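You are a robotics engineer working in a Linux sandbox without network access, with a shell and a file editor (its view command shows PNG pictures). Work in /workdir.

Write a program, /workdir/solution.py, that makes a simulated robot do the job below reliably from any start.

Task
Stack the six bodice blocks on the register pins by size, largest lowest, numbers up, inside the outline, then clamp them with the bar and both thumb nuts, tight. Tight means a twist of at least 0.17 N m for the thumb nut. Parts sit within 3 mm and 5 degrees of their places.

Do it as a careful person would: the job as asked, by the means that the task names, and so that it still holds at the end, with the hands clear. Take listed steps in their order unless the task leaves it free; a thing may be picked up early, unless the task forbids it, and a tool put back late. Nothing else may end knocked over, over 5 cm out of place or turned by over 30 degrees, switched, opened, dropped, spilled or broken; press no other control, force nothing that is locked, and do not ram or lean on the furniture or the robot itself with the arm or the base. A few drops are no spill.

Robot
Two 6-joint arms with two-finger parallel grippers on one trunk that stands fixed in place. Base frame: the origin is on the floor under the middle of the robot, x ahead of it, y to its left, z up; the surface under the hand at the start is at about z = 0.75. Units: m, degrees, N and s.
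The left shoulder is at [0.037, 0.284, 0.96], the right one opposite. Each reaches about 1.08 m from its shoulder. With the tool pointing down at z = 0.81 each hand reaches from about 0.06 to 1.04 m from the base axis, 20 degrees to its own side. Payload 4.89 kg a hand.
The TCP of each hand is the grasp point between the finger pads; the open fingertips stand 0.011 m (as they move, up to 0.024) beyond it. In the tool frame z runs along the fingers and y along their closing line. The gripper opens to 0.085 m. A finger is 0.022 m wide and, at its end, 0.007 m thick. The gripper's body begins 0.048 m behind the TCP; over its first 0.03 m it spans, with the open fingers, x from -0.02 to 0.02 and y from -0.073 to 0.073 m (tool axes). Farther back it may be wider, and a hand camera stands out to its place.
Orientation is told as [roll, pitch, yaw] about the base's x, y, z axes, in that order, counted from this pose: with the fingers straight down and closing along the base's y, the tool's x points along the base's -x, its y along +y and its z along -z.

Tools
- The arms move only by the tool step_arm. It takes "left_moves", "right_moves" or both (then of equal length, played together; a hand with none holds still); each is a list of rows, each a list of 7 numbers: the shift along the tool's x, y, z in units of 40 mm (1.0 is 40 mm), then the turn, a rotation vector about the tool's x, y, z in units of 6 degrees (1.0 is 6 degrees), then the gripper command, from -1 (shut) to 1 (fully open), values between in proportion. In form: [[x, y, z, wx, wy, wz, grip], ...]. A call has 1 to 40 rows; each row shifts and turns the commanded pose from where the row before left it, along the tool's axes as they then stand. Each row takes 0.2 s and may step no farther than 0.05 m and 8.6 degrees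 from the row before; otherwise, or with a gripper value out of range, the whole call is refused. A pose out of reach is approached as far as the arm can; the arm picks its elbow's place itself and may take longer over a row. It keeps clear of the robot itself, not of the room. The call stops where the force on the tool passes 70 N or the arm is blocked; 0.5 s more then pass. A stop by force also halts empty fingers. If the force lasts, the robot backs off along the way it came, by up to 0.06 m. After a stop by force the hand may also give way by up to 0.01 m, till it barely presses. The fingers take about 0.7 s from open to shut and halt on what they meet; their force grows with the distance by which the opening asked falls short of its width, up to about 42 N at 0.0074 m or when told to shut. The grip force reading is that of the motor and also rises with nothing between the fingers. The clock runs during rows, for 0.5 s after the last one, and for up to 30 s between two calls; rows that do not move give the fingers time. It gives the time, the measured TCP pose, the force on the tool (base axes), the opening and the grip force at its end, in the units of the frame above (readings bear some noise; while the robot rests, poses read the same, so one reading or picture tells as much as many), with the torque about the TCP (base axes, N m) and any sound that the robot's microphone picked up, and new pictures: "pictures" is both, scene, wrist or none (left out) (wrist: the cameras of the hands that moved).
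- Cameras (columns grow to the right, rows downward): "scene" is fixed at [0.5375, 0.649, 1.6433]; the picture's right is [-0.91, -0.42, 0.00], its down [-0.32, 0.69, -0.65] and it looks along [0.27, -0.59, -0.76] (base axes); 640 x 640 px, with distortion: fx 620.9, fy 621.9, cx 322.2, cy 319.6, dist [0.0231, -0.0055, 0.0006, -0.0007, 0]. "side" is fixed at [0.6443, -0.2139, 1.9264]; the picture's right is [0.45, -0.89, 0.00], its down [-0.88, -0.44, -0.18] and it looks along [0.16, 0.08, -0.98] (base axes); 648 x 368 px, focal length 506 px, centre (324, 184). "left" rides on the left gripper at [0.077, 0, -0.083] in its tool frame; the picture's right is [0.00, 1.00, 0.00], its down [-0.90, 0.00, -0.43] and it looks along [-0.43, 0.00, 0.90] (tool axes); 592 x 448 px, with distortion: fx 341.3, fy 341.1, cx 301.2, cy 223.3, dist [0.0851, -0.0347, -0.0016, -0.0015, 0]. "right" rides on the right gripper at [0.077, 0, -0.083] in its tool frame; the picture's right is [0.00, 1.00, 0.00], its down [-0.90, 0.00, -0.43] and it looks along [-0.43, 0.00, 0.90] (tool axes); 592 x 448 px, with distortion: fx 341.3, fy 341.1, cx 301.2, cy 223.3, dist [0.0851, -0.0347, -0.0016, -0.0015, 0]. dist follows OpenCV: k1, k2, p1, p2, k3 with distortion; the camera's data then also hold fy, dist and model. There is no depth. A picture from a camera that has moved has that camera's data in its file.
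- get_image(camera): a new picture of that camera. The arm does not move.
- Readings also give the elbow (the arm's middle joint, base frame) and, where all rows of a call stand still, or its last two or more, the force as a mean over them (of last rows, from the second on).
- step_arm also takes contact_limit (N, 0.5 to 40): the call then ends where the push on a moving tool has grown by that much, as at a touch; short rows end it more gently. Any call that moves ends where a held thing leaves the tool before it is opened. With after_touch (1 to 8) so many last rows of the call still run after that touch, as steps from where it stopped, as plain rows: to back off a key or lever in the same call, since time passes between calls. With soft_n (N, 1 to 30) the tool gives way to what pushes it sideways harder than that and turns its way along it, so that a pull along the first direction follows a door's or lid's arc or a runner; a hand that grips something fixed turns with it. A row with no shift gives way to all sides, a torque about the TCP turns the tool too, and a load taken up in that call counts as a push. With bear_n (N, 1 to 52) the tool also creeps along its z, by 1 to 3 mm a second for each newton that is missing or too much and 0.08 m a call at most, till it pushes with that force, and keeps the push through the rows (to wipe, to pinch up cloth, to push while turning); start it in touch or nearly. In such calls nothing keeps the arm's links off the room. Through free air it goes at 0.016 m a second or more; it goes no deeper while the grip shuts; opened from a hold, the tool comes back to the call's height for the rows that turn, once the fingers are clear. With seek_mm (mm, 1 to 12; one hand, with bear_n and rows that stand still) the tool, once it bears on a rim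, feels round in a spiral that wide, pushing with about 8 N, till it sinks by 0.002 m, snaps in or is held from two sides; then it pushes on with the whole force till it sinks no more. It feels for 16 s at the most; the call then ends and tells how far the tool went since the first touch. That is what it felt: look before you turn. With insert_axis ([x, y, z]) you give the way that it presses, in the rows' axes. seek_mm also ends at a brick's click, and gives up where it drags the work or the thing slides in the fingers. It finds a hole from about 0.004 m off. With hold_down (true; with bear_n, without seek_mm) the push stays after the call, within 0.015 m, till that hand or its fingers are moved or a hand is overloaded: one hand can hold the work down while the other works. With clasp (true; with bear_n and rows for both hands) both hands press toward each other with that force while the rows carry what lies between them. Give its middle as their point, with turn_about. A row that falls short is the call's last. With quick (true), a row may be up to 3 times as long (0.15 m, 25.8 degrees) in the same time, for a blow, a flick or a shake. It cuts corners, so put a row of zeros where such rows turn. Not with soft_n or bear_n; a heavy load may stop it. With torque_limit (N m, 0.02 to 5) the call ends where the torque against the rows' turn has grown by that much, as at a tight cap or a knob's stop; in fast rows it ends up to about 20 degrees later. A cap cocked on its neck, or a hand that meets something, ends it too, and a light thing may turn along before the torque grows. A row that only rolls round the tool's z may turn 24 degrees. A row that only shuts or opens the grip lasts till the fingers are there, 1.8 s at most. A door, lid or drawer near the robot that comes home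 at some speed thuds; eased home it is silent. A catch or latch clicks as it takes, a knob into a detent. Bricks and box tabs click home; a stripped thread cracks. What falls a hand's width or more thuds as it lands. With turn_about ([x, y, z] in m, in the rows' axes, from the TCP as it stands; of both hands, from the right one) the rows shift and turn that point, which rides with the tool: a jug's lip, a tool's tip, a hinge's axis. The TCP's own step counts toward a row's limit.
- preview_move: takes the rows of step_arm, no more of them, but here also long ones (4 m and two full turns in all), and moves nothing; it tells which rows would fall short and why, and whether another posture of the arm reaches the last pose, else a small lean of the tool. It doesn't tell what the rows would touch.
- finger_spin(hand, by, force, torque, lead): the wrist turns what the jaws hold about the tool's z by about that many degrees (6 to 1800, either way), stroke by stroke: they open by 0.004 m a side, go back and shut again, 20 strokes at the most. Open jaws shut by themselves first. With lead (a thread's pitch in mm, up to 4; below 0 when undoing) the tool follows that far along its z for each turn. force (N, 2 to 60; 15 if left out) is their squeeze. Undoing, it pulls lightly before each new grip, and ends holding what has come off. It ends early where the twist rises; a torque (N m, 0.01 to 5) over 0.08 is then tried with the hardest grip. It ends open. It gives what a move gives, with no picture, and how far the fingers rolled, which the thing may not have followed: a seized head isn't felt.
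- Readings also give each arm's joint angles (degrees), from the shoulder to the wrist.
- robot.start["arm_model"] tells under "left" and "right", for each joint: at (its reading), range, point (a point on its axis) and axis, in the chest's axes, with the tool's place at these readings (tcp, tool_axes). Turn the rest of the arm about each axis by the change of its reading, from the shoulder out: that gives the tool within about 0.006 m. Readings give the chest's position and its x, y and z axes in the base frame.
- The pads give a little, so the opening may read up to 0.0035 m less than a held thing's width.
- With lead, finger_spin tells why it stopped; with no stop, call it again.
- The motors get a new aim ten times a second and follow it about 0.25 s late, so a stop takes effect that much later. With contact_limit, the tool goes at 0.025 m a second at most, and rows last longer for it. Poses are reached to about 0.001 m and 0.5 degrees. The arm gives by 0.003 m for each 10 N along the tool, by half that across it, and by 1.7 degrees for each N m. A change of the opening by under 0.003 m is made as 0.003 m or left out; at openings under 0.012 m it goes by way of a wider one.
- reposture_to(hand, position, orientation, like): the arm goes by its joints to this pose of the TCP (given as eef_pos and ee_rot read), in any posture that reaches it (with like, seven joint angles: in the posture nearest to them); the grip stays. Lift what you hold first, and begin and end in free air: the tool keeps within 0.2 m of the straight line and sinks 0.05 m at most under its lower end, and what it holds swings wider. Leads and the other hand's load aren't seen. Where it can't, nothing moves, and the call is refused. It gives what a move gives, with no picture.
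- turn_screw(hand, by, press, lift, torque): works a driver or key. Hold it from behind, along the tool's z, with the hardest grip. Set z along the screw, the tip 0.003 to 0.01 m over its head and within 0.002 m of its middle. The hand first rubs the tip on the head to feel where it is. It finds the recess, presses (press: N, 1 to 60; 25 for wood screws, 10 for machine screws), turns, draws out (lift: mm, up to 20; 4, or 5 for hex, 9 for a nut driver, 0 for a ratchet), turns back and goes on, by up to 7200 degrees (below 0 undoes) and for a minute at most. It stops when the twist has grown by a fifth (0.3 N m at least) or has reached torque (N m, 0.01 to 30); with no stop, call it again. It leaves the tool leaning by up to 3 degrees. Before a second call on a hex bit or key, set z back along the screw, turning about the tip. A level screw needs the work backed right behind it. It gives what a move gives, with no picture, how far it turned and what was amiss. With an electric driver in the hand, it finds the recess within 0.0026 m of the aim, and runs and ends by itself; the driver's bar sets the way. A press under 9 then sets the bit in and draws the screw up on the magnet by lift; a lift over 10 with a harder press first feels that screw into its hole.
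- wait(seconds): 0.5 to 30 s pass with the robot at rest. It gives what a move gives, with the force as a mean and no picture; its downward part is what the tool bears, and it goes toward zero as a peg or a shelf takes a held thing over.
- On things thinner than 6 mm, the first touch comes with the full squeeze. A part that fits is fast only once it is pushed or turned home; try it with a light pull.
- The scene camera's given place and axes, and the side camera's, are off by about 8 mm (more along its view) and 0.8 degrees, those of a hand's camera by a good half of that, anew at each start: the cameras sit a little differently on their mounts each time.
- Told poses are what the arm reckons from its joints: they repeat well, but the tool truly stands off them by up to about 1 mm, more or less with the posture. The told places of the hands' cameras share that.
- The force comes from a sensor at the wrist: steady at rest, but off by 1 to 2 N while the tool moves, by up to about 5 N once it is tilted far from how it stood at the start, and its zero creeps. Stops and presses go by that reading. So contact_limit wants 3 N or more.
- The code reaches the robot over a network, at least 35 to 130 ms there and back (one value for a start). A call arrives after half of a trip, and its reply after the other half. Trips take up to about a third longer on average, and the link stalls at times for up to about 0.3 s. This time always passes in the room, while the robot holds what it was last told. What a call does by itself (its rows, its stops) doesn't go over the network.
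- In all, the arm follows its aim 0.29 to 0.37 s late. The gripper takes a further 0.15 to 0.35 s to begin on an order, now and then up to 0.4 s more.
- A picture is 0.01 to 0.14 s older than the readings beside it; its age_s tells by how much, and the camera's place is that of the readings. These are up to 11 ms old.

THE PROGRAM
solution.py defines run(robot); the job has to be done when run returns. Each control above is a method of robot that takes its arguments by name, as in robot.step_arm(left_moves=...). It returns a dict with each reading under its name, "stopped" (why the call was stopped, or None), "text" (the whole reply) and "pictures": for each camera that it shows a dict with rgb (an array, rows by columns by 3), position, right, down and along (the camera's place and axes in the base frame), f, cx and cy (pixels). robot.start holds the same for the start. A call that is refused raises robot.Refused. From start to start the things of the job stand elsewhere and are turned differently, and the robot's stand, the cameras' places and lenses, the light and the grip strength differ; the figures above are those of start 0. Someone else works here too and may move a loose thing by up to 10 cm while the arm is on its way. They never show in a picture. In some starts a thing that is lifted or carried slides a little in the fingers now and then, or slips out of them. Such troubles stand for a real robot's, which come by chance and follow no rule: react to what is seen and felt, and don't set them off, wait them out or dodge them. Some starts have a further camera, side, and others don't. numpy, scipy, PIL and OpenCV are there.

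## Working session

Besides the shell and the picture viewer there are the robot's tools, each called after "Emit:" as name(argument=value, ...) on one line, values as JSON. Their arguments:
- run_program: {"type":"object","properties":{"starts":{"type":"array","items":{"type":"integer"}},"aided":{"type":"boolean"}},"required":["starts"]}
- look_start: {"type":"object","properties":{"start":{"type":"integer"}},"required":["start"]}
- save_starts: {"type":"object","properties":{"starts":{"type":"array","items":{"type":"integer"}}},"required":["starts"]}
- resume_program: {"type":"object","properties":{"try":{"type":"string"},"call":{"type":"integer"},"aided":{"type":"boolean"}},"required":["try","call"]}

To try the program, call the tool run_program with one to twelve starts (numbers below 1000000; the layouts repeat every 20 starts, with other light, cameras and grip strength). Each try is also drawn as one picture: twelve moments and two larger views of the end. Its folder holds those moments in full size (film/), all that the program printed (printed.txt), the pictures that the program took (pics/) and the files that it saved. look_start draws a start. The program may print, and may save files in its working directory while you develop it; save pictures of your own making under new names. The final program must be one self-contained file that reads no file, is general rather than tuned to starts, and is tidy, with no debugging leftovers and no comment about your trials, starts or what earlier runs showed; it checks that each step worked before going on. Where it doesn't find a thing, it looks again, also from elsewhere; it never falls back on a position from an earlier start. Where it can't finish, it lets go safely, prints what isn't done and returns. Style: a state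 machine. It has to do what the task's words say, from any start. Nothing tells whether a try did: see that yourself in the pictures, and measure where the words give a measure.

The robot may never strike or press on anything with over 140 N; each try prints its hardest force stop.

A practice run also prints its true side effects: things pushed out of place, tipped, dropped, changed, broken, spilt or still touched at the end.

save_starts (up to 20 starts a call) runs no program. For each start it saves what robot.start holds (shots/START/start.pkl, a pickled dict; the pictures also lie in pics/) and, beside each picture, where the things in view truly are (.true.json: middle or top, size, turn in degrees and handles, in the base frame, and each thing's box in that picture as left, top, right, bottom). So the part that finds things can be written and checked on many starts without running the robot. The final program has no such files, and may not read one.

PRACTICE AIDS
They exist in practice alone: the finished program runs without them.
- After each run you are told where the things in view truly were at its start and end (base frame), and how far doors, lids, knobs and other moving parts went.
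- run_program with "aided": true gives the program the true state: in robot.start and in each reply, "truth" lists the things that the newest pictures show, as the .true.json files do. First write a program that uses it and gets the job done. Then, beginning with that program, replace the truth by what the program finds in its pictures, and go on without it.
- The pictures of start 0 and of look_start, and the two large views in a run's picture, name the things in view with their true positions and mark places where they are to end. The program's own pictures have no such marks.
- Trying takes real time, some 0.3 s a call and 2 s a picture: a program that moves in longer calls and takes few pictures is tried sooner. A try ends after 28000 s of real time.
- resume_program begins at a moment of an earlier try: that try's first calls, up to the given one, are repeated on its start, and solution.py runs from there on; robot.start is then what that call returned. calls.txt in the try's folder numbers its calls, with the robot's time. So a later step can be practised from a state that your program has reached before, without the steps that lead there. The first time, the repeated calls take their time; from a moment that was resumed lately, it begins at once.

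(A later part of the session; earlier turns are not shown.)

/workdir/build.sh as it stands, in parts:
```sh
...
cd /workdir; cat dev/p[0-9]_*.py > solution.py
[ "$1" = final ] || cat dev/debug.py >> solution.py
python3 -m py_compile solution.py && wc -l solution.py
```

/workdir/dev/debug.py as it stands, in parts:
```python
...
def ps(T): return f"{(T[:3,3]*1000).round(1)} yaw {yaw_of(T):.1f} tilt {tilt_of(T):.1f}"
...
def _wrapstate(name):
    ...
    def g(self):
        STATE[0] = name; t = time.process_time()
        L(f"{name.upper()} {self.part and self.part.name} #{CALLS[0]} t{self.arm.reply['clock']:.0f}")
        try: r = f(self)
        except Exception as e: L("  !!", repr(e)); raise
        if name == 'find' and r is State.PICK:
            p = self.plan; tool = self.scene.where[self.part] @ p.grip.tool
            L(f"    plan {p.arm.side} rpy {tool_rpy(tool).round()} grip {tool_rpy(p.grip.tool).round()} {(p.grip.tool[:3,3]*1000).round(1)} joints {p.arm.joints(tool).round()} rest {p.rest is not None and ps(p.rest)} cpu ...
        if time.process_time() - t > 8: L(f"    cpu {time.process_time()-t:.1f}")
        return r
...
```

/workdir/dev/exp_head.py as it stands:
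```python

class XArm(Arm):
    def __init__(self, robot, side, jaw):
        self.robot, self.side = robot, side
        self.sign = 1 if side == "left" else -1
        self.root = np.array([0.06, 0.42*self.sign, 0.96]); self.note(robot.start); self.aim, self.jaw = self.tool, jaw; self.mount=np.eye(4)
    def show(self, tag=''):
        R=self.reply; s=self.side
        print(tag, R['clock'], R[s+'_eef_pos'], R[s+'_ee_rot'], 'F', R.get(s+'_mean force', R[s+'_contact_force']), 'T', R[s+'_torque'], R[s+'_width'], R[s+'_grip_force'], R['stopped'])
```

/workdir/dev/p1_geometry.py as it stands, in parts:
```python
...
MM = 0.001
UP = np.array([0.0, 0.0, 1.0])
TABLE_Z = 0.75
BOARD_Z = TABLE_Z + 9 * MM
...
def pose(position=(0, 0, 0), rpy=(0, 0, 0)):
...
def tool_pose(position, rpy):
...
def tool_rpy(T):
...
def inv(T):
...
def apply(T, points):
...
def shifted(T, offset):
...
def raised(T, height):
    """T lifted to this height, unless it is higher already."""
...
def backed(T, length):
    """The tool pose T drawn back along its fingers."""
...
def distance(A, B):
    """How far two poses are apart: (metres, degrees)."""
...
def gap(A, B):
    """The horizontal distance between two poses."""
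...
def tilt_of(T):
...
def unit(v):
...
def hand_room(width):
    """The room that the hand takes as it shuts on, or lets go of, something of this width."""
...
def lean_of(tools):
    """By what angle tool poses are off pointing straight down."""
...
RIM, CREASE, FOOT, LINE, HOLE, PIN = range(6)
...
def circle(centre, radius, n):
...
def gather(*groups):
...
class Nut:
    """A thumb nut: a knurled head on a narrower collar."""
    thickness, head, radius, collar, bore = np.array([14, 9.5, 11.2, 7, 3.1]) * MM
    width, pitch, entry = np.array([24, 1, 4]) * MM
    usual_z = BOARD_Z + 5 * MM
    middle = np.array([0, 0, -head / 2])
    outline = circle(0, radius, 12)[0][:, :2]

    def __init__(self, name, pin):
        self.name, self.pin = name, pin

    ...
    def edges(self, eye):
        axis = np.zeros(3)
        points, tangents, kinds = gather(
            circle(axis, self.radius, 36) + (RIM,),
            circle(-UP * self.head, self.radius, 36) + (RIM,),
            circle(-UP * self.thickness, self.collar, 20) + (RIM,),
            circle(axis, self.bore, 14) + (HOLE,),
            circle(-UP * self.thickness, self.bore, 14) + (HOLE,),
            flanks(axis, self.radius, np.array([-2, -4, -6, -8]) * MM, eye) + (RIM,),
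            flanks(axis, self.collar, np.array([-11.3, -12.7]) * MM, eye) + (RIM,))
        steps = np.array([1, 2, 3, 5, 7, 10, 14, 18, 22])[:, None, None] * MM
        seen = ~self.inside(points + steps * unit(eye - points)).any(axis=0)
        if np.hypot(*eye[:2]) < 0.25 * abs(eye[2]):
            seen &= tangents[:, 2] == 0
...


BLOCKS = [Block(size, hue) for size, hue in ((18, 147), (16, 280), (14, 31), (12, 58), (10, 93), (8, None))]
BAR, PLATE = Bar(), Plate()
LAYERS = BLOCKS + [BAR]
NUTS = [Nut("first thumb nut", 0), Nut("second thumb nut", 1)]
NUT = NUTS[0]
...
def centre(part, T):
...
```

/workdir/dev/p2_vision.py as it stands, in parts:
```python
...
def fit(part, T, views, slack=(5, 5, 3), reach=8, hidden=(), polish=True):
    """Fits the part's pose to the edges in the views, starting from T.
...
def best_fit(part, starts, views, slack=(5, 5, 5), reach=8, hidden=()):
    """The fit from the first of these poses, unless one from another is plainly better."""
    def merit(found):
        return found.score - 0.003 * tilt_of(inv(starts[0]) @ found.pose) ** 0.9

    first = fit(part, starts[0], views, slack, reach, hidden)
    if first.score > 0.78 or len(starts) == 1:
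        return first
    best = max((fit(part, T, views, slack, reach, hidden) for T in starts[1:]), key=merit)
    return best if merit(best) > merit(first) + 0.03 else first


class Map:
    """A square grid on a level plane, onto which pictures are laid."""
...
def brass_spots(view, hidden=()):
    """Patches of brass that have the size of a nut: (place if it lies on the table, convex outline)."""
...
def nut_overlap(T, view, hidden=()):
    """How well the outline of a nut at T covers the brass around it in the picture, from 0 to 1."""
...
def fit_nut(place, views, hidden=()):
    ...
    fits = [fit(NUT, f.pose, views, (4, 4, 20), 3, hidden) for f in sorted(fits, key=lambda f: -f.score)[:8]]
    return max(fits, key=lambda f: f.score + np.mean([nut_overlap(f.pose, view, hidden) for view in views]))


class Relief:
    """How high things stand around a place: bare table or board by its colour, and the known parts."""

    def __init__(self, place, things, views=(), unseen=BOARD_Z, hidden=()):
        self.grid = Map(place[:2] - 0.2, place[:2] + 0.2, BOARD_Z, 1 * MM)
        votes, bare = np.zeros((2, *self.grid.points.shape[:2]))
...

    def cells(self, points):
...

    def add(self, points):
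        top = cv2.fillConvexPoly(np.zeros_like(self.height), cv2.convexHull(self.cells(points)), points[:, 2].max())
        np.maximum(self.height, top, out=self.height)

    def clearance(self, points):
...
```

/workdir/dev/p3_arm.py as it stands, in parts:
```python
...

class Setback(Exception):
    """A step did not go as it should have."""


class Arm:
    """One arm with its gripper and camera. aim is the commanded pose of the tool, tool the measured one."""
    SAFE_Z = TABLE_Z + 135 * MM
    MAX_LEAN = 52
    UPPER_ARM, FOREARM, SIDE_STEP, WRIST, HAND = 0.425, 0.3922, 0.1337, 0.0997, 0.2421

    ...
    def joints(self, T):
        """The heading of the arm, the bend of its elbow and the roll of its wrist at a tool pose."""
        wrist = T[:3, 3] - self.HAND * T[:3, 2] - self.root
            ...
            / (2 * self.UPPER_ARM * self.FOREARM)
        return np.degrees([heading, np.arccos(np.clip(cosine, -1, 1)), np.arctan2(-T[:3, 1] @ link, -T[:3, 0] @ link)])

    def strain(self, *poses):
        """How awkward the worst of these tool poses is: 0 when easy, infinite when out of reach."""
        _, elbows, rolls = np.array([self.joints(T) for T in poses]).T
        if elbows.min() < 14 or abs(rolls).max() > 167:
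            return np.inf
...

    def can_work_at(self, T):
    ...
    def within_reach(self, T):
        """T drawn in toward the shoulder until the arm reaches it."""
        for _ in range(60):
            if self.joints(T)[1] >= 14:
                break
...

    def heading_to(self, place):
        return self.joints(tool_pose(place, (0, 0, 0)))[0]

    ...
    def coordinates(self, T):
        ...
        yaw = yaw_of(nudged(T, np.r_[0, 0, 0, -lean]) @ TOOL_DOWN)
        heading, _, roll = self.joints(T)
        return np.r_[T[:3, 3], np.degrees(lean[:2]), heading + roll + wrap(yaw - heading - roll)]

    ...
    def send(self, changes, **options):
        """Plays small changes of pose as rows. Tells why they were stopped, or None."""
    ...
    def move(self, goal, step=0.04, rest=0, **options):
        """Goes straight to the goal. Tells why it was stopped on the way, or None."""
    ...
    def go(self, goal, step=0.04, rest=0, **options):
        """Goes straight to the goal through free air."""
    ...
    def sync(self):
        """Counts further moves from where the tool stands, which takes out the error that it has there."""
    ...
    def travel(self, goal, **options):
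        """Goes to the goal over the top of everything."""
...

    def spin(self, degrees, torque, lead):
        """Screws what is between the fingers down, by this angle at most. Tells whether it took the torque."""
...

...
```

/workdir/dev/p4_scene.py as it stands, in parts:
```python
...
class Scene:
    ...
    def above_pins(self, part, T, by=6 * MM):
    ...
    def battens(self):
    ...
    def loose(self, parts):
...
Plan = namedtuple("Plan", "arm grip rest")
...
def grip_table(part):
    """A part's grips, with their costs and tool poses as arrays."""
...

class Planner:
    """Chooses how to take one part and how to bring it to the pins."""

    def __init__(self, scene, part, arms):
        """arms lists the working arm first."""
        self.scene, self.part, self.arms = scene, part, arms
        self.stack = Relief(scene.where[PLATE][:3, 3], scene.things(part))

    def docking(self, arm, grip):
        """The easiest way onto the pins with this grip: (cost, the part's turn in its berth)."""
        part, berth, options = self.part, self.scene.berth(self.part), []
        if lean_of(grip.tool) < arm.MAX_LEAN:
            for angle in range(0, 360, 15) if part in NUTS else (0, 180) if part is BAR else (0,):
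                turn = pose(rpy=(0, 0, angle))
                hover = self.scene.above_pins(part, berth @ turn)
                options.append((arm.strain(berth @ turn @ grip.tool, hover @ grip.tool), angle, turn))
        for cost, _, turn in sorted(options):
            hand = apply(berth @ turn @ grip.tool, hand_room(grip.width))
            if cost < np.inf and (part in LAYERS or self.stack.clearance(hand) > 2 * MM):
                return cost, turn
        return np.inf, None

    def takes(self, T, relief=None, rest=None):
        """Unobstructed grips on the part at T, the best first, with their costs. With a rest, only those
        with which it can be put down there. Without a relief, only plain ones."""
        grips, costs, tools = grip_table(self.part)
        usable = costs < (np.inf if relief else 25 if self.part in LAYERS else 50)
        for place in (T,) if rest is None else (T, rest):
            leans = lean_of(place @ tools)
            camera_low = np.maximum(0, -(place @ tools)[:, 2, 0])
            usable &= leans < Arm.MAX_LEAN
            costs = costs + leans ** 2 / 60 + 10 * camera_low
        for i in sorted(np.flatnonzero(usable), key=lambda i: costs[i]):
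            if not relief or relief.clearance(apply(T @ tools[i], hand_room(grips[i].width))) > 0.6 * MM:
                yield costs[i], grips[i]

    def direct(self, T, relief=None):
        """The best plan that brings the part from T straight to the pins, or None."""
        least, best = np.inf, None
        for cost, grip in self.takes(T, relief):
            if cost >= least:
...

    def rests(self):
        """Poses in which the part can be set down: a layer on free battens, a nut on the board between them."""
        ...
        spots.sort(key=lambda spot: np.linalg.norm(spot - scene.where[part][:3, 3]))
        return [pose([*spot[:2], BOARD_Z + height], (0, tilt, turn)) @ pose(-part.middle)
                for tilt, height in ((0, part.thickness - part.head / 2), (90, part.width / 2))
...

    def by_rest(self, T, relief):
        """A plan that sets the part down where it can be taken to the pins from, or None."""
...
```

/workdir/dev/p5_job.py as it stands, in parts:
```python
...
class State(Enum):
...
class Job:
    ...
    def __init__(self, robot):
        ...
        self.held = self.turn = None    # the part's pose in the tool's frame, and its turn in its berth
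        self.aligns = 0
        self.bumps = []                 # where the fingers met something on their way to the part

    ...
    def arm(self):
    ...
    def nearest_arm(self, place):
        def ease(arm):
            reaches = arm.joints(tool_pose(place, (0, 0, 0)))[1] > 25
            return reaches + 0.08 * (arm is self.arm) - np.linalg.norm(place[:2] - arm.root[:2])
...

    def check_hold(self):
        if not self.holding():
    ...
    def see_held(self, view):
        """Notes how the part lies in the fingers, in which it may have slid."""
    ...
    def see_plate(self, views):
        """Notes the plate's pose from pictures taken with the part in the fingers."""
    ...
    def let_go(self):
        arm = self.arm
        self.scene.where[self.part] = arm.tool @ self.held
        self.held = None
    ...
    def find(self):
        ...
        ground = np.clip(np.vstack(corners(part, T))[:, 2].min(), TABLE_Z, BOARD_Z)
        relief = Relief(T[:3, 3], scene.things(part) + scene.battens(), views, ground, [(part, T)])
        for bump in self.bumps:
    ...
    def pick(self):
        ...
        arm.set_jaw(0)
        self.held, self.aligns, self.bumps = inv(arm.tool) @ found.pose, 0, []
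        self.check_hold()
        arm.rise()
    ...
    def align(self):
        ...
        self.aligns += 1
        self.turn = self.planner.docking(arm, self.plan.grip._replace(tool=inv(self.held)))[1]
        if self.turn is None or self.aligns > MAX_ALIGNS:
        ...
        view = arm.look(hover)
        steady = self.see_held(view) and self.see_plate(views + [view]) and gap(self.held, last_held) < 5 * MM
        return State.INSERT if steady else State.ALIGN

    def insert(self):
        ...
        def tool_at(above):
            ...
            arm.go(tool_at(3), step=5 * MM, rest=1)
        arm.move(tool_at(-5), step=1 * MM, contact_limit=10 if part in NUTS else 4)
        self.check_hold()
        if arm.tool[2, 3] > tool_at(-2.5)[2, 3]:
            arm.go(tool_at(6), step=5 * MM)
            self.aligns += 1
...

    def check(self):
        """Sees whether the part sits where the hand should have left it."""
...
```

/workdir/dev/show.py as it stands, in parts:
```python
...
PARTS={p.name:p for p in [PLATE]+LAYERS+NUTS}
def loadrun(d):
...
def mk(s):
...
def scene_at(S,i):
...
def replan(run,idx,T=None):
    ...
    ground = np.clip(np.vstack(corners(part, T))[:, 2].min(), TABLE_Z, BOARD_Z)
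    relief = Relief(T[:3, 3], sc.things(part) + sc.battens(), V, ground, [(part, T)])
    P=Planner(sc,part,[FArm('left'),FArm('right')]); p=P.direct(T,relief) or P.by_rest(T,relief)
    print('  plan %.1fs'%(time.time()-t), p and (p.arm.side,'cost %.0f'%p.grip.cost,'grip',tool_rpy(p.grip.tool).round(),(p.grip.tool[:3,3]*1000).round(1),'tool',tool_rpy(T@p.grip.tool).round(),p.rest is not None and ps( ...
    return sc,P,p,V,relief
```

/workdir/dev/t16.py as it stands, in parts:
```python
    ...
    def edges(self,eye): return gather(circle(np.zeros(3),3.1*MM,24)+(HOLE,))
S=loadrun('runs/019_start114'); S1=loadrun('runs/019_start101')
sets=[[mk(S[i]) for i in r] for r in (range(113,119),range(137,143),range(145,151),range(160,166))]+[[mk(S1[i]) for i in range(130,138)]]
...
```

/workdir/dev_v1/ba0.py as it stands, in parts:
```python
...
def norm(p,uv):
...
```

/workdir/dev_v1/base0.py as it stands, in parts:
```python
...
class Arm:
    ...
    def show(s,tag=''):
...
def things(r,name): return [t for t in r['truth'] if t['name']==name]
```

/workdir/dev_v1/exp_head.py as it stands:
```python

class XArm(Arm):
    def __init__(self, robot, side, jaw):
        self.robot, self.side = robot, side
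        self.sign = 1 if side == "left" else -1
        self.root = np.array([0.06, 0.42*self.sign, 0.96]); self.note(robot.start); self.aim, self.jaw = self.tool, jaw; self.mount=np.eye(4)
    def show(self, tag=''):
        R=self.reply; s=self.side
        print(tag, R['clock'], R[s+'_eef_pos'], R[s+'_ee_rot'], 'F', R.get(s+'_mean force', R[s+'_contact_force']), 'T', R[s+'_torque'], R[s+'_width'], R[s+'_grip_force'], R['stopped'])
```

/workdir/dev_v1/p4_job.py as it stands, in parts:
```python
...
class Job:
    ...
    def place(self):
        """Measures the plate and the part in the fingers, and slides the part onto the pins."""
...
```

View /workdir/v/b.png

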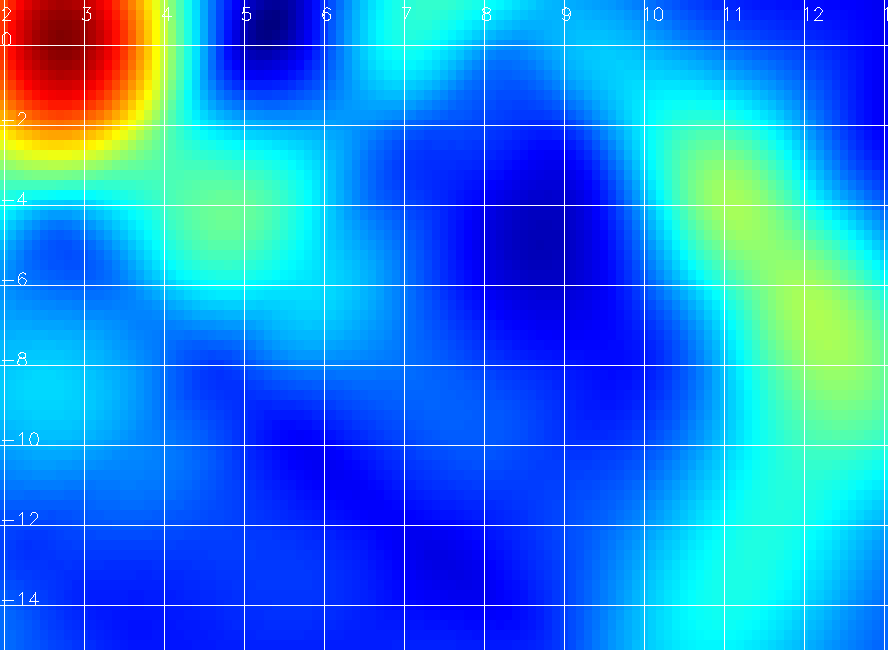

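View /workdir/v/a.png

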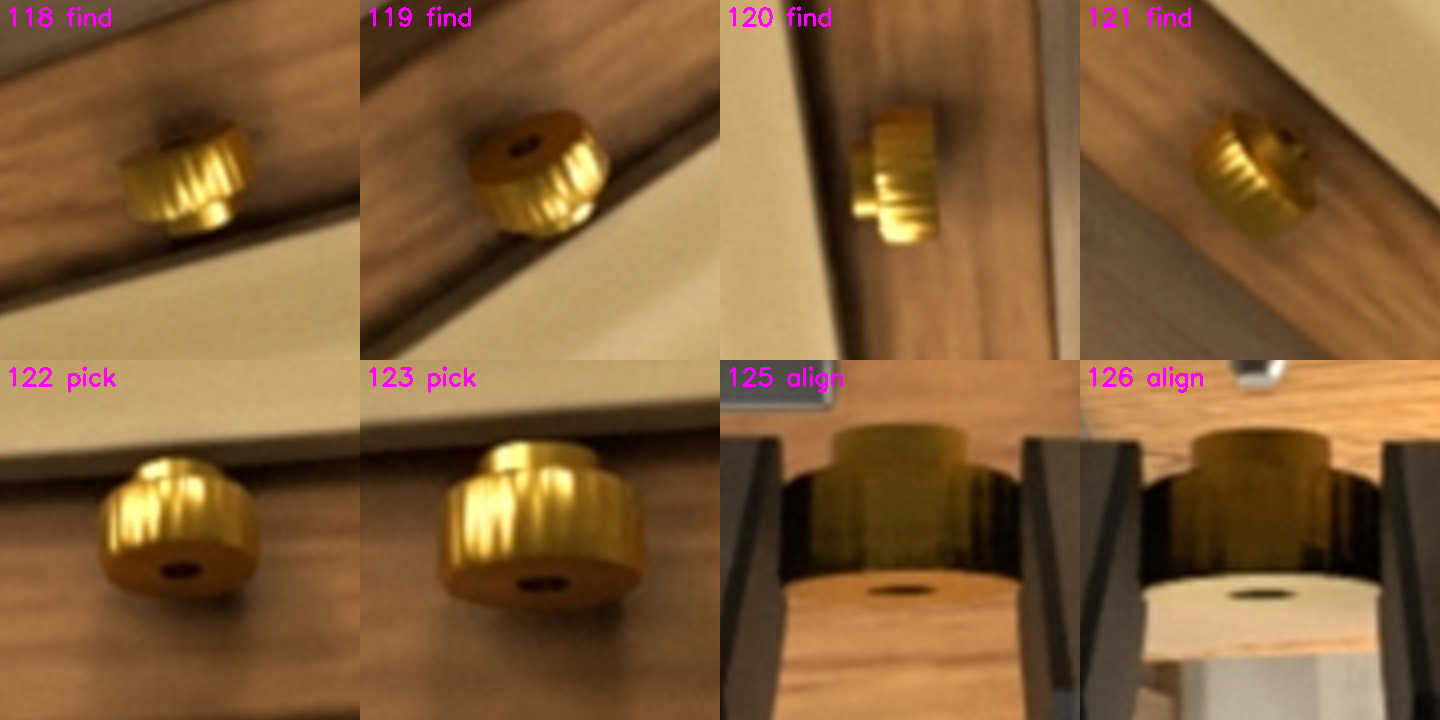

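```bash
cd /workdir && python3 - <<'EOF'
import re
p='dev/p1_geometry.py'; s=open(p).read()
s=s.replace("np.array([14, 9.5, 11.2, 7, 3.1]) * MM","np.array([14, 9.5, 11.45, 7, 3]) * MM")
s=s.replace("""        axis = np.zeros(3)
        points, tangents, kinds = gather(""","""        axis = np.zeros(3)
        bore, around = circle(axis, self.bore, 14)
        points, tangents, kinds = gather(""")
s=s.replace("""            circle(axis, self.bore, 14) + (HOLE,),
            circle(-UP * self.thickness, self.bore, 14) + (HOLE,),
""","""            (bore, around, HOLE),
            (bore - UP * self.thickness, -around, HOLE),
""")
open(p,'w').write(s)
EOF
cat > dev/t17.py <<'EOF'
import sys; sys.argv=sys.argv[:1]; exec(open('dev/show.py').read())
def cands(place, views, hidden=()):
    sightings = []
    for view in views:
        spots = [spot for spot, _ in brass_spots(view, hidden) if np.linalg.norm((spot - place)[:2]) < 0.02]
        if spots: sightings.append((view.eye, unit(min(spots, key=lambda s: np.linalg.norm(s - place)) - view.eye)))
    across = [np.eye(3) - np.outer(ray, ray) for _, ray in sightings]
    middle = np.linalg.solve(sum(across) + 0.01 * np.outer(UP, UP), sum(a @ eye for a, (eye, _) in zip(across, sightings)) + 0.01 * NUT.usual_z * UP)
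    leans = [(0, 0), (180, 0)] + list(itertools.product((25, 50, 75, 100, 130), range(0, 360, 30)))
    fits = [fit(NUT, pose(middle, (0, tilt, bearing)) @ pose(-NUT.middle), views, (4, 4, 20), 5, hidden, False) for tilt, bearing in leans]
    fits = [fit(NUT, f.pose, views, (4, 4, 20), 3, hidden) for f in sorted(fits, key=lambda f: -f.score)[:12]]
    r=sorted([(f.score + np.mean([nut_overlap(f.pose, view, hidden) for view in views]),f) for f in fits],key=lambda x:-x[0])
    b=r[0]; o=[x for x in r if tilt_of(inv(b[1].pose)@x[1].pose)>12][:1]
    return len(sightings),[b]+o
for run in sorted(glob.glob('runs/01[6-9]_*')):
    try: S=loadrun(run)
    except Exception: continue
    i=0; n=0
    while i<len(S)-4:
        s=S[i]
        if s['tag']=='find' and 'nut' in s['part'] and all(S[i+k]['tag']=='find' for k in range(4)) and s['part'] in s['where']:
            V=[mk(S[i+k]) for k in range(4)]; sc=scene_at(S,i); nut=PARTS[s['part']]
            others = sc.things(PLATE, *sc.loose(NUTS))
            spots = [spot for view in V for spot, _ in brass_spots(view, others)]
            if spots and n<6:
                k,r=cands(min(spots, key=lambda q: np.linalg.norm(q - centre(nut, sc.where[nut]))),V,others)
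                print(run[5:],i,k,' | '.join(f"{m:.2f} sup {f.support:.2f} h {f.holes:.2f} z {centre(NUT,f.pose)[2]*1000:.1f} tilt {tilt_of(f.pose):.0f}" for m,f in r),flush=True)
            i+=4; n+=1
        else: i+=1
EOF
python3 dev/t17.py
```

```text
016_start103 89 4 1.53 sup 0.71 h 0.68 z 762.0 tilt 47 | 1.37 sup 0.57 h 0.48 z 761.3 tilt 36
016_start106 89 4 1.52 sup 0.69 h 0.75 z 761.9 tilt 53 | 1.25 sup 0.50 h 0.45 z 760.1 tilt 52
016_start115 97 4 1.54 sup 0.75 h 0.79 z 762.6 tilt 51 | 1.26 sup 0.55 h 0.38 z 761.5 tilt 37
016_start115 117 4 1.55 sup 0.69 h 0.85 z 769.4 tilt 7 | 1.50 sup 0.63 h 0.82 z 769.2 tilt 9
016_start119 89 4 1.38 sup 0.69 h 0.68 z 761.6 tilt 89 | 1.08 sup 0.40 h 0.47 z 760.9 tilt 104
016_start119 109 4 1.65 sup 0.77 h 0.90 z 768.4 tilt 3
016_start119 115 4 1.63 sup 0.75 h 0.87 z 764.3 tilt 177 | 1.41 sup 0.67 h 0.25 z 764.0 tilt 6
016_start119 119 4 1.66 sup 0.78 h 0.95 z 764.1 tilt 178 | 1.38 sup 0.61 h 0.31 z 763.9 tilt 20
016_start119 123 4 1.67 sup 0.79 h 0.96 z 764.0 tilt 179 | 1.39 sup 0.61 h 0.35 z 763.8 tilt 23
016_start119 127 4 1.64 sup 0.77 h 0.95 z 764.1 tilt 179 | 1.38 sup 0.60 h 0.39 z 764.4 tilt 20
019_start101 98 4 1.70 sup 0.80 h 0.86 z 768.9 tilt 2
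019_start101 118 4 1.41 sup 0.64 h 0.52 z 761.3 tilt 92 | 1.13 sup 0.49 h 0.31 z 761.2 tilt 85
019_start101 130 4 1.65 sup 0.74 h 0.88 z 764.6 tilt 178 | 1.42 sup 0.59 h 0.42 z 765.2 tilt 23
019_start101 134 4 1.65 sup 0.75 h 0.88 z 764.4 tilt 178 | 1.42 sup 0.61 h 0.41 z 764.9 tilt 17
019_start101 138 4 1.66 sup 0.75 h 0.91 z 764.5 tilt 178 | 1.44 sup 0.63 h 0.42 z 765.0 tilt 18
019_start101 142 4 1.67 sup 0.76 h 0.89 z 764.2 tilt 178 | 1.43 sup 0.62 h 0.39 z 764.7 tilt 18
019_start103 96 4 1.55 sup 0.70 h 0.73 z 761.7 tilt 47 | 1.35 sup 0.54 h 0.50 z 761.2 tilt 30
019_start103 113 4 1.61 sup 0.74 h 0.79 z 768.6 tilt 2
019_start103 125 4 1.64 sup 0.77 h 0.79 z 769.0 tilt 4
019_start103 137 4 1.61 sup 0.74 h 0.76 z 769.1 tilt 5 | 1.51 sup 0.64 h 0.66 z 768.1 tilt 11
019_start106 108 4 1.53 sup 0.72 h 0.81 z 762.2 tilt 53 | 1.31 sup 0.54 h 0.58 z 761.6 tilt 37
019_start106 114 4 1.44 sup 0.67 h 0.62 z 761.1 tilt 92 | 1.23 sup 0.54 h 0.37 z 761.1 tilt 86
019_start106 131 4 1.67 sup 0.82 h 0.97 z 768.8 tilt 1
019_start106 143 3 1.37 sup 0.68 h 0.83 z 768.8 tilt 3 | 1.27 sup 0.59 h 0.72 z 768.8 tilt 12
019_start114 101 4 1.51 sup 0.66 h 0.67 z 768.0 tilt 9 | 1.43 sup 0.59 h 0.60 z 768.3 tilt 10
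019_start114 107 4 1.44 sup 0.64 h 0.67 z 764.6 tilt 178 | 1.32 sup 0.56 h 0.34 z 765.3 tilt 26
019_start114 113 4 1.44 sup 0.64 h 0.60 z 764.9 tilt 178 | 1.34 sup 0.58 h 0.32 z 764.6 tilt 26
019_start114 124 4 1.42 sup 0.62 h 0.54 z 765.6 tilt 176 | 1.38 sup 0.57 h 0.39 z 765.0 tilt 23
019_start114 137 4 1.44 sup 0.63 h 0.59 z 765.4 tilt 178 | 1.37 sup 0.56 h 0.45 z 765.3 tilt 23
019_start114 145 4 1.41 sup 0.62 h 0.53 z 765.4 tilt 178 | 1.37 sup 0.59 h 0.37 z 765.1 tilt 28
019_start116 98 3 1.42 sup 0.77 h 0.90 z 762.0 tilt 48 | 1.19 sup 0.56 h 0.66 z 761.4 tilt 33
019_start116 110 4 1.65 sup 0.77 h 0.96 z 768.8 tilt 4
019_start116 127 4 1.66 sup 0.79 h 0.92 z 759.7 tilt 1
019_start116 139 4 1.64 sup 0.76 h 0.95 z 768.7 tilt 2 | 1.53 sup 0.65 h 0.83 z 768.8 tilt 11
019_start116 151 4 1.62 sup 0.76 h 0.92 z 769.2 tilt 4 | 1.40 sup 0.60 h 0.53 z 768.6 tilt 17
019_start116 163 4 1.64 sup 0.77 h 0.95 z 769.0 tilt 4 | 1.56 sup 0.69 h 0.85 z 768.9 tilt 9
019_start117 111 3 1.44 sup 0.76 h 0.84 z 760.2 tilt 4
019_start117 128 4 1.65 sup 0.78 h 0.89 z 761.5 tilt 21 | 1.45 sup 0.63 h 0.62 z 761.2 tilt 29
019_start117 140 4 1.63 sup 0.76 h 0.89 z 769.3 tilt 3
019_start117 152 4 1.65 sup 0.77 h 0.91 z 769.0 tilt 1
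019_start117 164 4 1.50 sup 0.74 h 0.70 z 771.4 tilt 90 | 1.18 sup 0.49 h 0.30 z 771.5 tilt 80
019_start118 96 4 1.68 sup 0.78 h 0.94 z 759.6 tilt 1
019_start118 108 4 1.67 sup 0.79 h 0.97 z 768.3 tilt 2
019_start118 120 4 1.68 sup 0.80 h 0.97 z 768.5 tilt 2
019_start118 132 4 1.66 sup 0.79 h 0.95 z 768.3 tilt 2
019_start118 144 4 1.67 sup 0.79 h 0.98 z 768.5 tilt 2
019_start119 96 4 1.41 sup 0.71 h 0.71 z 761.9 tilt 89 | 1.08 sup 0.48 h 0.31 z 762.4 tilt 81
019_start119 108 4 1.67 sup 0.77 h 0.90 z 768.8 tilt 4
019_start119 125 4 1.66 sup 0.78 h 0.90 z 768.8 tilt 5 | 1.60 sup 0.70 h 0.84 z 768.5 tilt 7
019_start119 137 4 1.68 sup 0.79 h 0.90 z 769.1 tilt 4
```

```bash
cd /workdir && python3 - <<'EOF'
p='dev/p3_arm.py'; s=open(p).read()
if 'def seek' not in s:
    s=s.replace('''    def spin(self, degrees''','''    def seek(self):
        """Feels round with what the fingers hold until it sinks onto a pin. Tells whether it did."""
        down = -UP @ self.tool[:3, :3]
        return "it sank" in (self.send([np.zeros(6)] * 3, bear_n=10, seek_mm=4, insert_axis=down.tolist()) or "")

    def spin(self, degrees''')
open(p,'w').write(s)
EOF
cat dev/p[123]_*.py dev/exp_head.py > solution.py && cat >> solution.py <<'EOF'

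def run(robot):
    a = XArm(robot, "left", 0.0); a.show('start'); top = a.aim
    for off in ((0,0,0), (0.0015,0.002,0), (0.008,0,0)):
        a.go(shifted(top, off), step=0.003)
        a.move(shifted(a.aim, -8*MM*UP), step=1*MM, contact_limit=4); a.show('touch')
        print(a.seek()); a.show('seek'); a.sync()
        print(a.seek()); a.show('seek again'); a.sync()
        a.go(raised(a.aim, top[2,3]), step=0.003)
EOF
grep -n "def seek" -A4 dev/p3_arm.py; grep -n "11.45" dev/p1_geometry.py
```

```text
145:    def seek(self):
146-        """Feels round with what the fingers hold until it sinks onto a pin. Tells whether it did."""
147-        down = -UP @ self.tool[:3, :3]
148-        return "it sank" in (self.send([np.zeros(6)] * 3, bear_n=10, seek_mm=4, insert_axis=down.tolist()) or "")
149-
317:    thickness, head, radius, collar, bore = np.array([14, 9.5, 11.45, 7, 3]) * MM
```

Emit:
resume_program(try="runs/019_start101", call=300)

```text
start 101: the program ran to its end; ended at 865 s after 15 calls; force stops 0; side effects: nest nut1 is still touched; picture: runs/021_start101/film.png
truly, at the start (base frame, m): register plate middle [0.829, 0.19, 0.785], turned -98.0 degrees; bodice block middle [0.872, 0.431, 0.77], turned -89.0 degrees; bodice block middle [0.829, 0.05, 0.77], turned -92.0 degrees; bodice block middle [0.878, 0.343, 0.77], turned -85.0 degrees; bodice block middle [0.827, -0.134, 0.77], turned -91.0 degrees; bodice block middle [0.861, 0.527, 0.77], turned -84.0 degrees; bodice block middle [0.826, -0.038, 0.77], turned -87.0 degrees; clamp bar middle [0.768, 0.384, 0.771], turned 4.0 degrees; thumb nut middle [0.707, 0.095, 0.766], turned 170.0 degrees; thumb nut middle [0.678, -0.025, 0.762], turned -92.0 degrees; top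 rail middle [0.738, -0.325, 0.772], turned -90.0 degrees; binding reel middle [0.841, -0.296, 0.786], turned 0.0 degrees; binding reel middle [0.841, -0.242, 0.786], turned 0.0 degrees; binding reel middle [0.841, -0.35, 0.786], turned 0.0 degrees; reel parts board middle [0.798, -0.35, 0.758], turned -90.0 degrees; end knob middle [0.738, -0.468, 0.769], turned -90.0 degrees
truly, at the end (base frame, m): register plate middle [0.834, 0.19, 0.785], turned -99.0 degrees; bodice block middle [0.842, 0.189, 0.769], turned -99.0 degrees; bodice block middle [0.842, 0.19, 0.775], turned -99.0 degrees; bodice block middle [0.841, 0.191, 0.781], turned -99.0 degrees; bodice block middle [0.84, 0.191, 0.787], turned -99.0 degrees; bodice block middle [0.84, 0.192, 0.793], turned -100.0 degrees; bodice block middle [0.839, 0.193, 0.799], turned -99.0 degrees; clamp bar middle [0.832, 0.201, 0.806], turned -99.0 degrees; thumb nut middle [0.806, 0.205, 0.817], turned 168.0 degrees; thumb nut middle [0.859, 0.196, 0.829], turned 23.0 degrees; bar parts board middle [0.84, 0.43, 0.758], turned -86.0 degrees; nut parts board middle [0.798, -0.042, 0.758], turned -90.0 degrees; grading ruler middle [1.172, 0.071, 0.751], turned -98.0 degrees; back pattern piece middle [1.119, -0.03, 0.751], its own corners [[0.966, 0.024, 0.75], [1.032, -0.157, 0.75], [1.335, 0.012, 0.753], [1.335, 0.037, 0.753]], 100% lying open; end knob middle [0.738, -0.468, 0.769], turned -90.0 degrees; top rail middle [0.738, -0.325, 0.772], turned -90.0 degrees
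start 813.5 [0.8412, 0.1978, 0.8461] [1.9, -44.0, -9.6] F [0.5, -1.6, -2.4] T [0.12, -0.12, 0.13] 0.0236 38.6 None
touch 816.3 [0.8414, 0.1977, 0.8445] [1.9, -44.0, -9.6] F [0.7, -1.9, -1.2] T [0.14, -0.17, 0.16] 0.0236 38.6 stopped in row 7 (left hand): the force on the tool changed by as much as was asked; the commanded pose now lies on the row's line, as far along as the tool got
True
seek 823.6 [0.8393, 0.1991, 0.8401] [1.0, -44.4, -8.8] F [-0.3, -1.33, 5.39] T [0.1, -0.14, 0.16] 0.0236 38.9 stopped in row 3 (left hand): it sank and bears again, or is held from two sides; the commanded pose is now the measured one
True
seek again 828.3 [0.8391, 0.1992, 0.8398] [0.9, -45.1, -8.8] F [0.35, -1.21, 5.33] T [0.09, -0.11, 0.11] 0.0236 39.1 stopped in row 3 (left hand): it sank and bears again, or is held from two sides; the commanded pose is now the measured one
touch 832.6 [0.8419, 0.1997, 0.8443] [2.0, -44.0, -9.6] F [0.7, -1.7, -1.6] T [0.12, -0.17, 0.15] 0.0236 38.4 stopped in row 7 (left hand): the force on the tool changed by as much as was asked; the commanded pose now lies on the row's line, as far along as the tool got
True
seek 839.5 [0.8392, 0.1992, 0.84] [1.1, -44.5, -9.1] F [-0.98, -1.92, 5.31] T [0.09, -0.14, 0.19] 0.0236 39.1 stopped in row 3 (left hand): it sank and bears again, or is held from two sides; the commanded pose is now the measured one
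True
seek again 844.7 [0.8389, 0.1995, 0.8396] [0.9, -45.5, -9.5] F [0.44, -1.5, 5.37] T [0.08, -0.09, 0.13] 0.0236 39.2 stopped in row 3 (left hand): it sank and bears again, or is held from two sides; the commanded pose is now the measured one
touch 849.4 [0.8496, 0.1976, 0.8444] [2.0, -44.0, -10.0] F [0.5, -1.8, -1.5] T [0.13, -0.12, 0.16] 0.0236 38.7 stopped in row 7 (left hand): the force on the tool changed by as much as was asked; the commanded pose now lies on the row's line, as far along as the tool got
True
seek 859.3 [0.8447, 0.1981, 0.8398] [1.2, -44.7, -9.2] F [0.13, -0.68, 5.36] T [0.11, -0.15, 0.16] 0.0236 39.2 stopped in row 3 (left hand): it sank and bears again, or is held from two sides; the commanded pose is now the measured one
True
seek again 864.0 [0.8445, 0.1982, 0.8396] [1.1, -45.6, -9.1] F [0.57, -1.08, 5.15] T [0.1, -0.1, 0.14] 0.0236 38.4 stopped in row 3 (left hand): it sank and bears again, or is held from two sides; the commanded pose is now the measured one
```

```bash
cd /workdir && python3 - <<'EOF'
p='dev/p5_job.py'; s=open(p).read()
old=s[s.index("        arm.move(tool_at(-5), step=1 * MM"):s.index("            arm.go(tool_at(6), step=5 * MM)")]
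s=s.replace(old,'''        arm.move(tool_at(-5), step=1 * MM, contact_limit=4)
        self.check_hold()
        entered = arm.seek() if part in NUTS else arm.tool[2, 3] < tool_at(-2.5)[2, 3]
        self.check_hold()
        if not entered:
''')
s=s.replace('''        steady = self.see_held(view) and self.see_plate(views + [view]) and gap(self.held, last_held) < 5 * MM
        return State.INSERT if steady else State.ALIGN
''','''        seen = self.see_held(view) and self.see_plate(views + [view])
        metres, degrees = distance(self.held, last_held)
        return State.INSERT if seen and metres < 5 * MM and degrees < 6 else State.ALIGN
''')
open(p,'w').write(s)

p='dev/p4_scene.py'; s=open(p).read()
old=s[s.index("        return [pose([*spot[:2], BOARD_Z + height]"):s.index("    def by_rest")]
s=s.replace(old,'''        turns = range(0, 360, 30)
        upright = [pose([*spot[:2], BOARD_Z + part.thickness], (0, 0, turn)) for spot in spots for turn in turns]
        lying = [pose([*spot[:2], BOARD_Z + part.width / 2], (0, 90, turn)) @ pose(-part.middle, (0, 0, spin))
                 for spot in spots[:2] for turn in turns for spin in turns]
        return upright + lying

''')
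open(p,'w').write(s)

p='dev/p2_vision.py'; s=open(p).read()
old=s[s.index("    return max(fits, key=lambda f: f.score + np.mean([nut_overlap"):s.index("class Relief")]
s=s.replace(old,'''
    def merit(found):
        lies_flat = abs(found.pose[2, 2]) > 0.98
        return found.score + np.mean([nut_overlap(found.pose, view, hidden) for view in views]) + 0.06 * lies_flat

    return max(fits, key=merit)


''')
open(p,'w').write(s)
EOF
cat > dev/t15.py <<'EOF'
import sys; sys.argv=sys.argv[:1]; exec(open('dev/show.py').read())
replan('runs/019_start101',[130,131,132,133])
replan('runs/019_start114',[113,114,115,116])
replan('runs/019_start114',[124,125,126,127])
replan('runs/016_start119',[115,116,117,118])
EOF
python3 dev/t15.py
```

```text
runs/019_start101 second thumb nut True [790.1  20.1 759.9] yaw 180.0 tilt 177.8 1.4s
  plan 8.2s ('left', 'cost 86', 'grip', array([180., -52., 120.]), array([ -6.3,  11. , -24.6]), 'tool', array([-2., 51., 58.]), '[830.    9.7 771. ] yaw 150.0 tilt 90.0')
runs/019_start114 first thumb nut True [702.9  69.3 760.2] yaw -180.0 tilt 178.2 1.3s
  plan 9.7s ('left', 'cost 86', 'grip', array([180., -52., 150.]), array([-11. ,   6.3, -24.6]), 'tool', array([ 0., 51., 30.]), '[780.3   9.7 771. ] yaw 63.4 tilt 90.0')
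runs/019_start114 first thumb nut True [774.6   1.4 760.9] yaw 179.9 tilt 175.7 1.4s
  plan 8.9s ('left', 'cost 57', 'grip', array([180.,  45., -45.]), array([ -6.3,   6.3, -25. ]), 'tool', array([   1.,  -41., -136.]), '[780.3   9.7 771. ] yaw 150.0 tilt 90.0')
runs/016_start119 second thumb nut True [617.5 -92.3 759.5] yaw 180.0 tilt 176.7 1.4s
  plan 5.7s ('right', 'cost 86', 'grip', array([180., -52., 180.]), array([-12.7,   0. , -24.6]), 'tool', array([ 5., 52.,  4.]), '[731.5 -91.9 771. ] yaw 45.0 tilt 90.0')
```

```bash
cd /workdir && python3 - <<'EOF'
p='dev/p4_scene.py'; s=open(p).read()
s=s[:s.index("class Planner:")]+'''class Planner:
    """Chooses how to take one part and how to bring it to the pins."""

    def __init__(self, scene, part, arms):
        """arms lists the working arm first."""
        self.scene, self.part, self.arms = scene, part, arms
        self.table = Relief(scene.where[PLATE][:3, 3], 0.6, scene.things(part) + scene.battens())
        self.rests = np.reshape(self.layer_rests() if part in LAYERS else self.nut_rests(), (-1, 4, 4))

    def layer_rests(self):
        """Poses in which the part can be set down on free battens."""
        part, scene = self.part, self.scene
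        homes = [(layer, scene.homes[layer]) for layer in [part] + scene.placed if layer in scene.homes]
        return [home @ pose(layer.middle * [1, 1, 0], (0, 0, turn)) @ pose(-part.middle * [1, 1, 0])
                for layer, home in homes for turn in (0, 18, -18, 180, 162, 198)]

    def nut_rests(self):
        """Poses in which the part can be set down on the board between the battens, upright or on its side."""
        part, scene = self.part, self.scene
        middles = [centre(block, scene.homes[block]) for block in BLOCKS if block in scene.homes]
        spots = [(a + b) / 2 for a, b in itertools.combinations(middles, 2) if 0.08 < np.linalg.norm(a - b) < 0.11]
        spots = [s for s in spots if all(np.linalg.norm(s - T[:3, 3]) > 0.07 for _, T in scene.things(part))]
        spots.sort(key=lambda spot: np.linalg.norm(spot - scene.where[part][:3, 3]))
        turns = range(0, 360, 15)
        upright = [pose([*spot[:2], BOARD_Z + part.thickness], (0, 0, turn)) for spot in spots for turn in turns]
        lying = [pose([*spot[:2], BOARD_Z + part.width / 2], (0, 90, turn)) @ pose(-part.middle, (0, 0, spin))
                 for spot in spots for turn in turns for spin in turns]
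        return upright + lying

    def docking(self, arm, grip):
        """The easiest way onto the pins with this grip: (cost, the part's turn in its berth)."""
        part, berth, options = self.part, self.scene.berth(self.part), []
        if lean_of(grip.tool) < arm.MAX_LEAN:
            for angle in range(0, 360, 15) if part in NUTS else (0, 180) if part is BAR else (0,):
                turn = pose(rpy=(0, 0, angle))
                hover = self.scene.above_pins(part, berth @ turn)
                options.append((arm.strain(berth @ turn @ grip.tool, hover @ grip.tool), angle, turn))
        for cost, _, turn in sorted(options):
            hand = apply(berth @ turn @ grip.tool, hand_room(grip.width))
            if cost < np.inf and (part in LAYERS or self.table.clearance(hand) > 2 * MM):
                return cost, turn
        return np.inf, None

    def landings(self, arm, grip):
        """The rests at which this arm can put the part down with this grip, the handiest first."""
        tools = self.rests @ grip.tool
        leans = lean_of(tools)
        awkward = leans + 100 * abs(tools[:, 2, 1])
        for i in sorted(np.flatnonzero(leans < arm.MAX_LEAN), key=lambda i: awkward[i] // 10):
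            if arm.can_work_at(tools[i]) and self.table.clearance(apply(tools[i], hand_room(grip.width))) > 0:
                yield self.rests[i]

    def takes(self, T, relief=None):
        """Unobstructed grips on the part at T, the best first, with their costs. Without a relief, only plain ones."""
        grips, costs, tools = grip_table(self.part)
        leans = lean_of(T @ tools)
        usable = (leans < Arm.MAX_LEAN) & (costs < (np.inf if relief else 25 if self.part in LAYERS else 50))
        camera_low = np.maximum(0, -(T @ tools)[:, 2, 0])
        costs = costs + leans ** 2 / 60 + 10 * camera_low
        for i in sorted(np.flatnonzero(usable), key=lambda i: costs[i]):
            if not relief or relief.clearance(apply(T @ tools[i], hand_room(grips[i].width))) > 0.6 * MM:
                yield costs[i], grips[i]

    def direct(self, T, relief=None):
        """The best plan that brings the part from T straight to the pins, or None."""
        least, best = np.inf, None
        for cost, grip in self.takes(T, relief):
            if cost >= least:
                break
            tool = T @ grip.tool
            for change, arm in enumerate(self.arms):
                total = cost + 2 * change + arm.strain(tool, backed(tool, 0.035))
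                total += self.docking(arm, grip)[0] if total < least else 0
                if total < least:
                    least, best = total, Plan(arm, grip, None)
        return best

    def by_rest(self, T, relief):
        """A plan that sets the part down where it can be taken to the pins from, or None."""
        for (_, grip), arm in itertools.product(self.takes(T, relief), self.arms):
            if arm.can_work_at(T @ grip.tool):
                for rest in itertools.islice(self.landings(arm, grip), 30):
                    if self.direct(rest):
                        return Plan(arm, grip, rest)
        return None
'''
open(p,'w').write(s)

p='dev/p2_vision.py'; s=open(p).read()
s=s.replace('''    def __init__(self, place, things, views=(), unseen=BOARD_Z, hidden=()):
        self.grid = Map(place[:2] - 0.2, place[:2] + 0.2, BOARD_Z, 1 * MM)''','''    def __init__(self, place, reach, things, views=(), unseen=BOARD_Z, hidden=()):
        self.grid = Map(place[:2] - reach, place[:2] + reach, BOARD_Z, 1 * MM)''')
s=s.replace('''        top = cv2.fillConvexPoly(np.zeros_like(self.height), cv2.convexHull(self.cells(points)), points[:, 2].max())
        np.maximum(self.height, top, out=self.height)''','''        top = cv2.fillConvexPoly(np.zeros_like(self.height), cv2.convexHull(self.cells(points)), points[:, 2].max())
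        np.maximum(self.height, top, out=self.height)''')
open(p,'w').write(s)

p='dev/p3_arm.py'; s=open(p).read()
s=s.replace("MAX_LEAN = 52","MAX_LEAN = 56")
s=s.replace('''        """The heading of the arm, the bend of its elbow and the roll of its wrist at a tool pose."""''','''        """The heading of the arm, the bend of its elbow, and the roll and height of its wrist at a tool pose."""''')
s=s.replace('''        return np.degrees([heading, np.arccos(np.clip(cosine, -1, 1)), np.arctan2(-T[:3, 1] @ link, -T[:3, 0] @ link)])''','''        angles = [heading, np.arccos(np.clip(cosine, -1, 1)), np.arctan2(-T[:3, 1] @ link, -T[:3, 0] @ link)]
        return Joints(*np.degrees(angles), self.root[2] + span[2])''')
s=s.replace('''        _, elbows, rolls = np.array([self.joints(T) for T in poses]).T
        if elbows.min() < 14 or abs(rolls).max() > 167:''','''        _, elbows, rolls, heights = np.array([self.joints(T) for T in poses]).T
        if elbows.min() < 14 or abs(rolls).max() > 167 or heights.min() < TABLE_Z + 0.1:''')
s=s.replace("heading, _, roll = self.joints(T)","heading, _, roll, _ = self.joints(T)")
s=s.replace("self.joints(T)[1]","self.joints(T).elbow").replace("self.joints(tool_pose(place, (0, 0, 0)))[0]","self.joints(tool_pose(place, (0, 0, 0))).heading")
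s=s.replace('''class Setback(Exception):''','''Joints = namedtuple("Joints", "heading elbow roll wrist_height")


class Setback(Exception):''')
open(p,'w').write(s)

p='dev/p5_job.py'; s=open(p).read()
s=s.replace("arm.joints(tool_pose(place, (0, 0, 0)))[1] > 25","arm.joints(tool_pose(place, (0, 0, 0))).elbow > 25")
s=s.replace("relief = Relief(T[:3, 3], scene.things(part)","relief = Relief(T[:3, 3], 0.2, scene.things(part)")
old=s[s.index("        arm = self.arm\n        rests = [self.plan.rest]"):s.index("    def check(self):")]
s=s.replace(old,'''        arm, grip, rest = self.arm, self.present_grip(), self.plan.rest
        if rest is None or not arm.can_work_at(rest @ grip.tool):
            rest = next(self.planner.landings(arm, grip), None)
        tool = self.taken_at if rest is None else rest @ grip.tool
        arm.travel(arm.within_reach(shifted(tool, 0.025 * UP)))
        arm.move(shifted(tool, -0.012 * UP), step=2 * MM, contact_limit=4)
        self.let_go()
        return State.FIND

''')
s=s.replace("self.planner.docking(arm, self.plan.grip._replace(tool=inv(self.held)))[1]","self.planner.docking(arm, self.present_grip())[1]")
s=s.replace('''    def check_hold(self):''','''    def present_grip(self):
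        return self.plan.grip._replace(tool=inv(self.held))

    def check_hold(self):''')
s=s.replace('''        self.held, self.aligns, self.bumps = inv(arm.tool) @ found.pose, 0, []
''','''        self.held, self.taken_at = inv(arm.tool) @ found.pose, arm.tool
        self.aligns, self.bumps = 0, []
''')
s=s.replace('''        self.aligns = 0
        self.bumps = []''','''        self.taken_at = None            # the tool's pose when it took the part
        self.aligns = 0
        self.bumps = []''')
open(p,'w').write(s)

p='dev/debug.py'; s=open(p).read()
s=s.replace("{p.arm.joints(tool).round()}","{np.round(p.arm.joints(tool))}")
open(p,'w').write(s)
p='dev/show.py'; s=open(p).read()
s=s.replace("Relief(T[:3, 3], sc.things","Relief(T[:3, 3], 0.2, sc.things")
s=s.replace("p.rest is not None and ps(p.rest)))","p.rest is not None and (ps(p.rest),tool_rpy(p.rest@p.grip.tool).round())))")
open(p,'w').write(s)
EOF
grep -n "joints(" dev/p*.py | cut -c1-150; python3 dev/t15.py
```

```text
dev/p3_arm.py:33:    def joints(self, T):
dev/p3_arm.py:48:        _, elbows, rolls, heights = np.array([self.joints(T) for T in poses]).T
dev/p3_arm.py:59:            if self.joints(T).elbow >= 14:
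dev/p3_arm.py:65:        return self.joints(tool_pose(place, (0, 0, 0))).heading
dev/p3_arm.py:73:            if self.joints(T).elbow >= 20:
dev/p3_arm.py:82:        heading, _, roll, _ = self.joints(T)
dev/p5_job.py:74:            reaches = arm.joints(tool_pose(place, (0, 0, 0))).elbow > 25
runs/019_start101 second thumb nut True [790.1  20.1 759.9] yaw 180.0 tilt 177.8 1.4s
  plan 13.9s None
runs/019_start114 first thumb nut True [702.9  69.3 760.2] yaw -180.0 tilt 178.2 1.3s
  plan 23.6s None
runs/019_start114 first thumb nut True [774.6   1.4 760.9] yaw 179.9 tilt 175.7 1.3s
  plan 19.6s None
runs/016_start119 second thumb nut True [617.5 -92.3 759.5] yaw 180.0 tilt 176.7 1.4s
  plan 18.9s None
```

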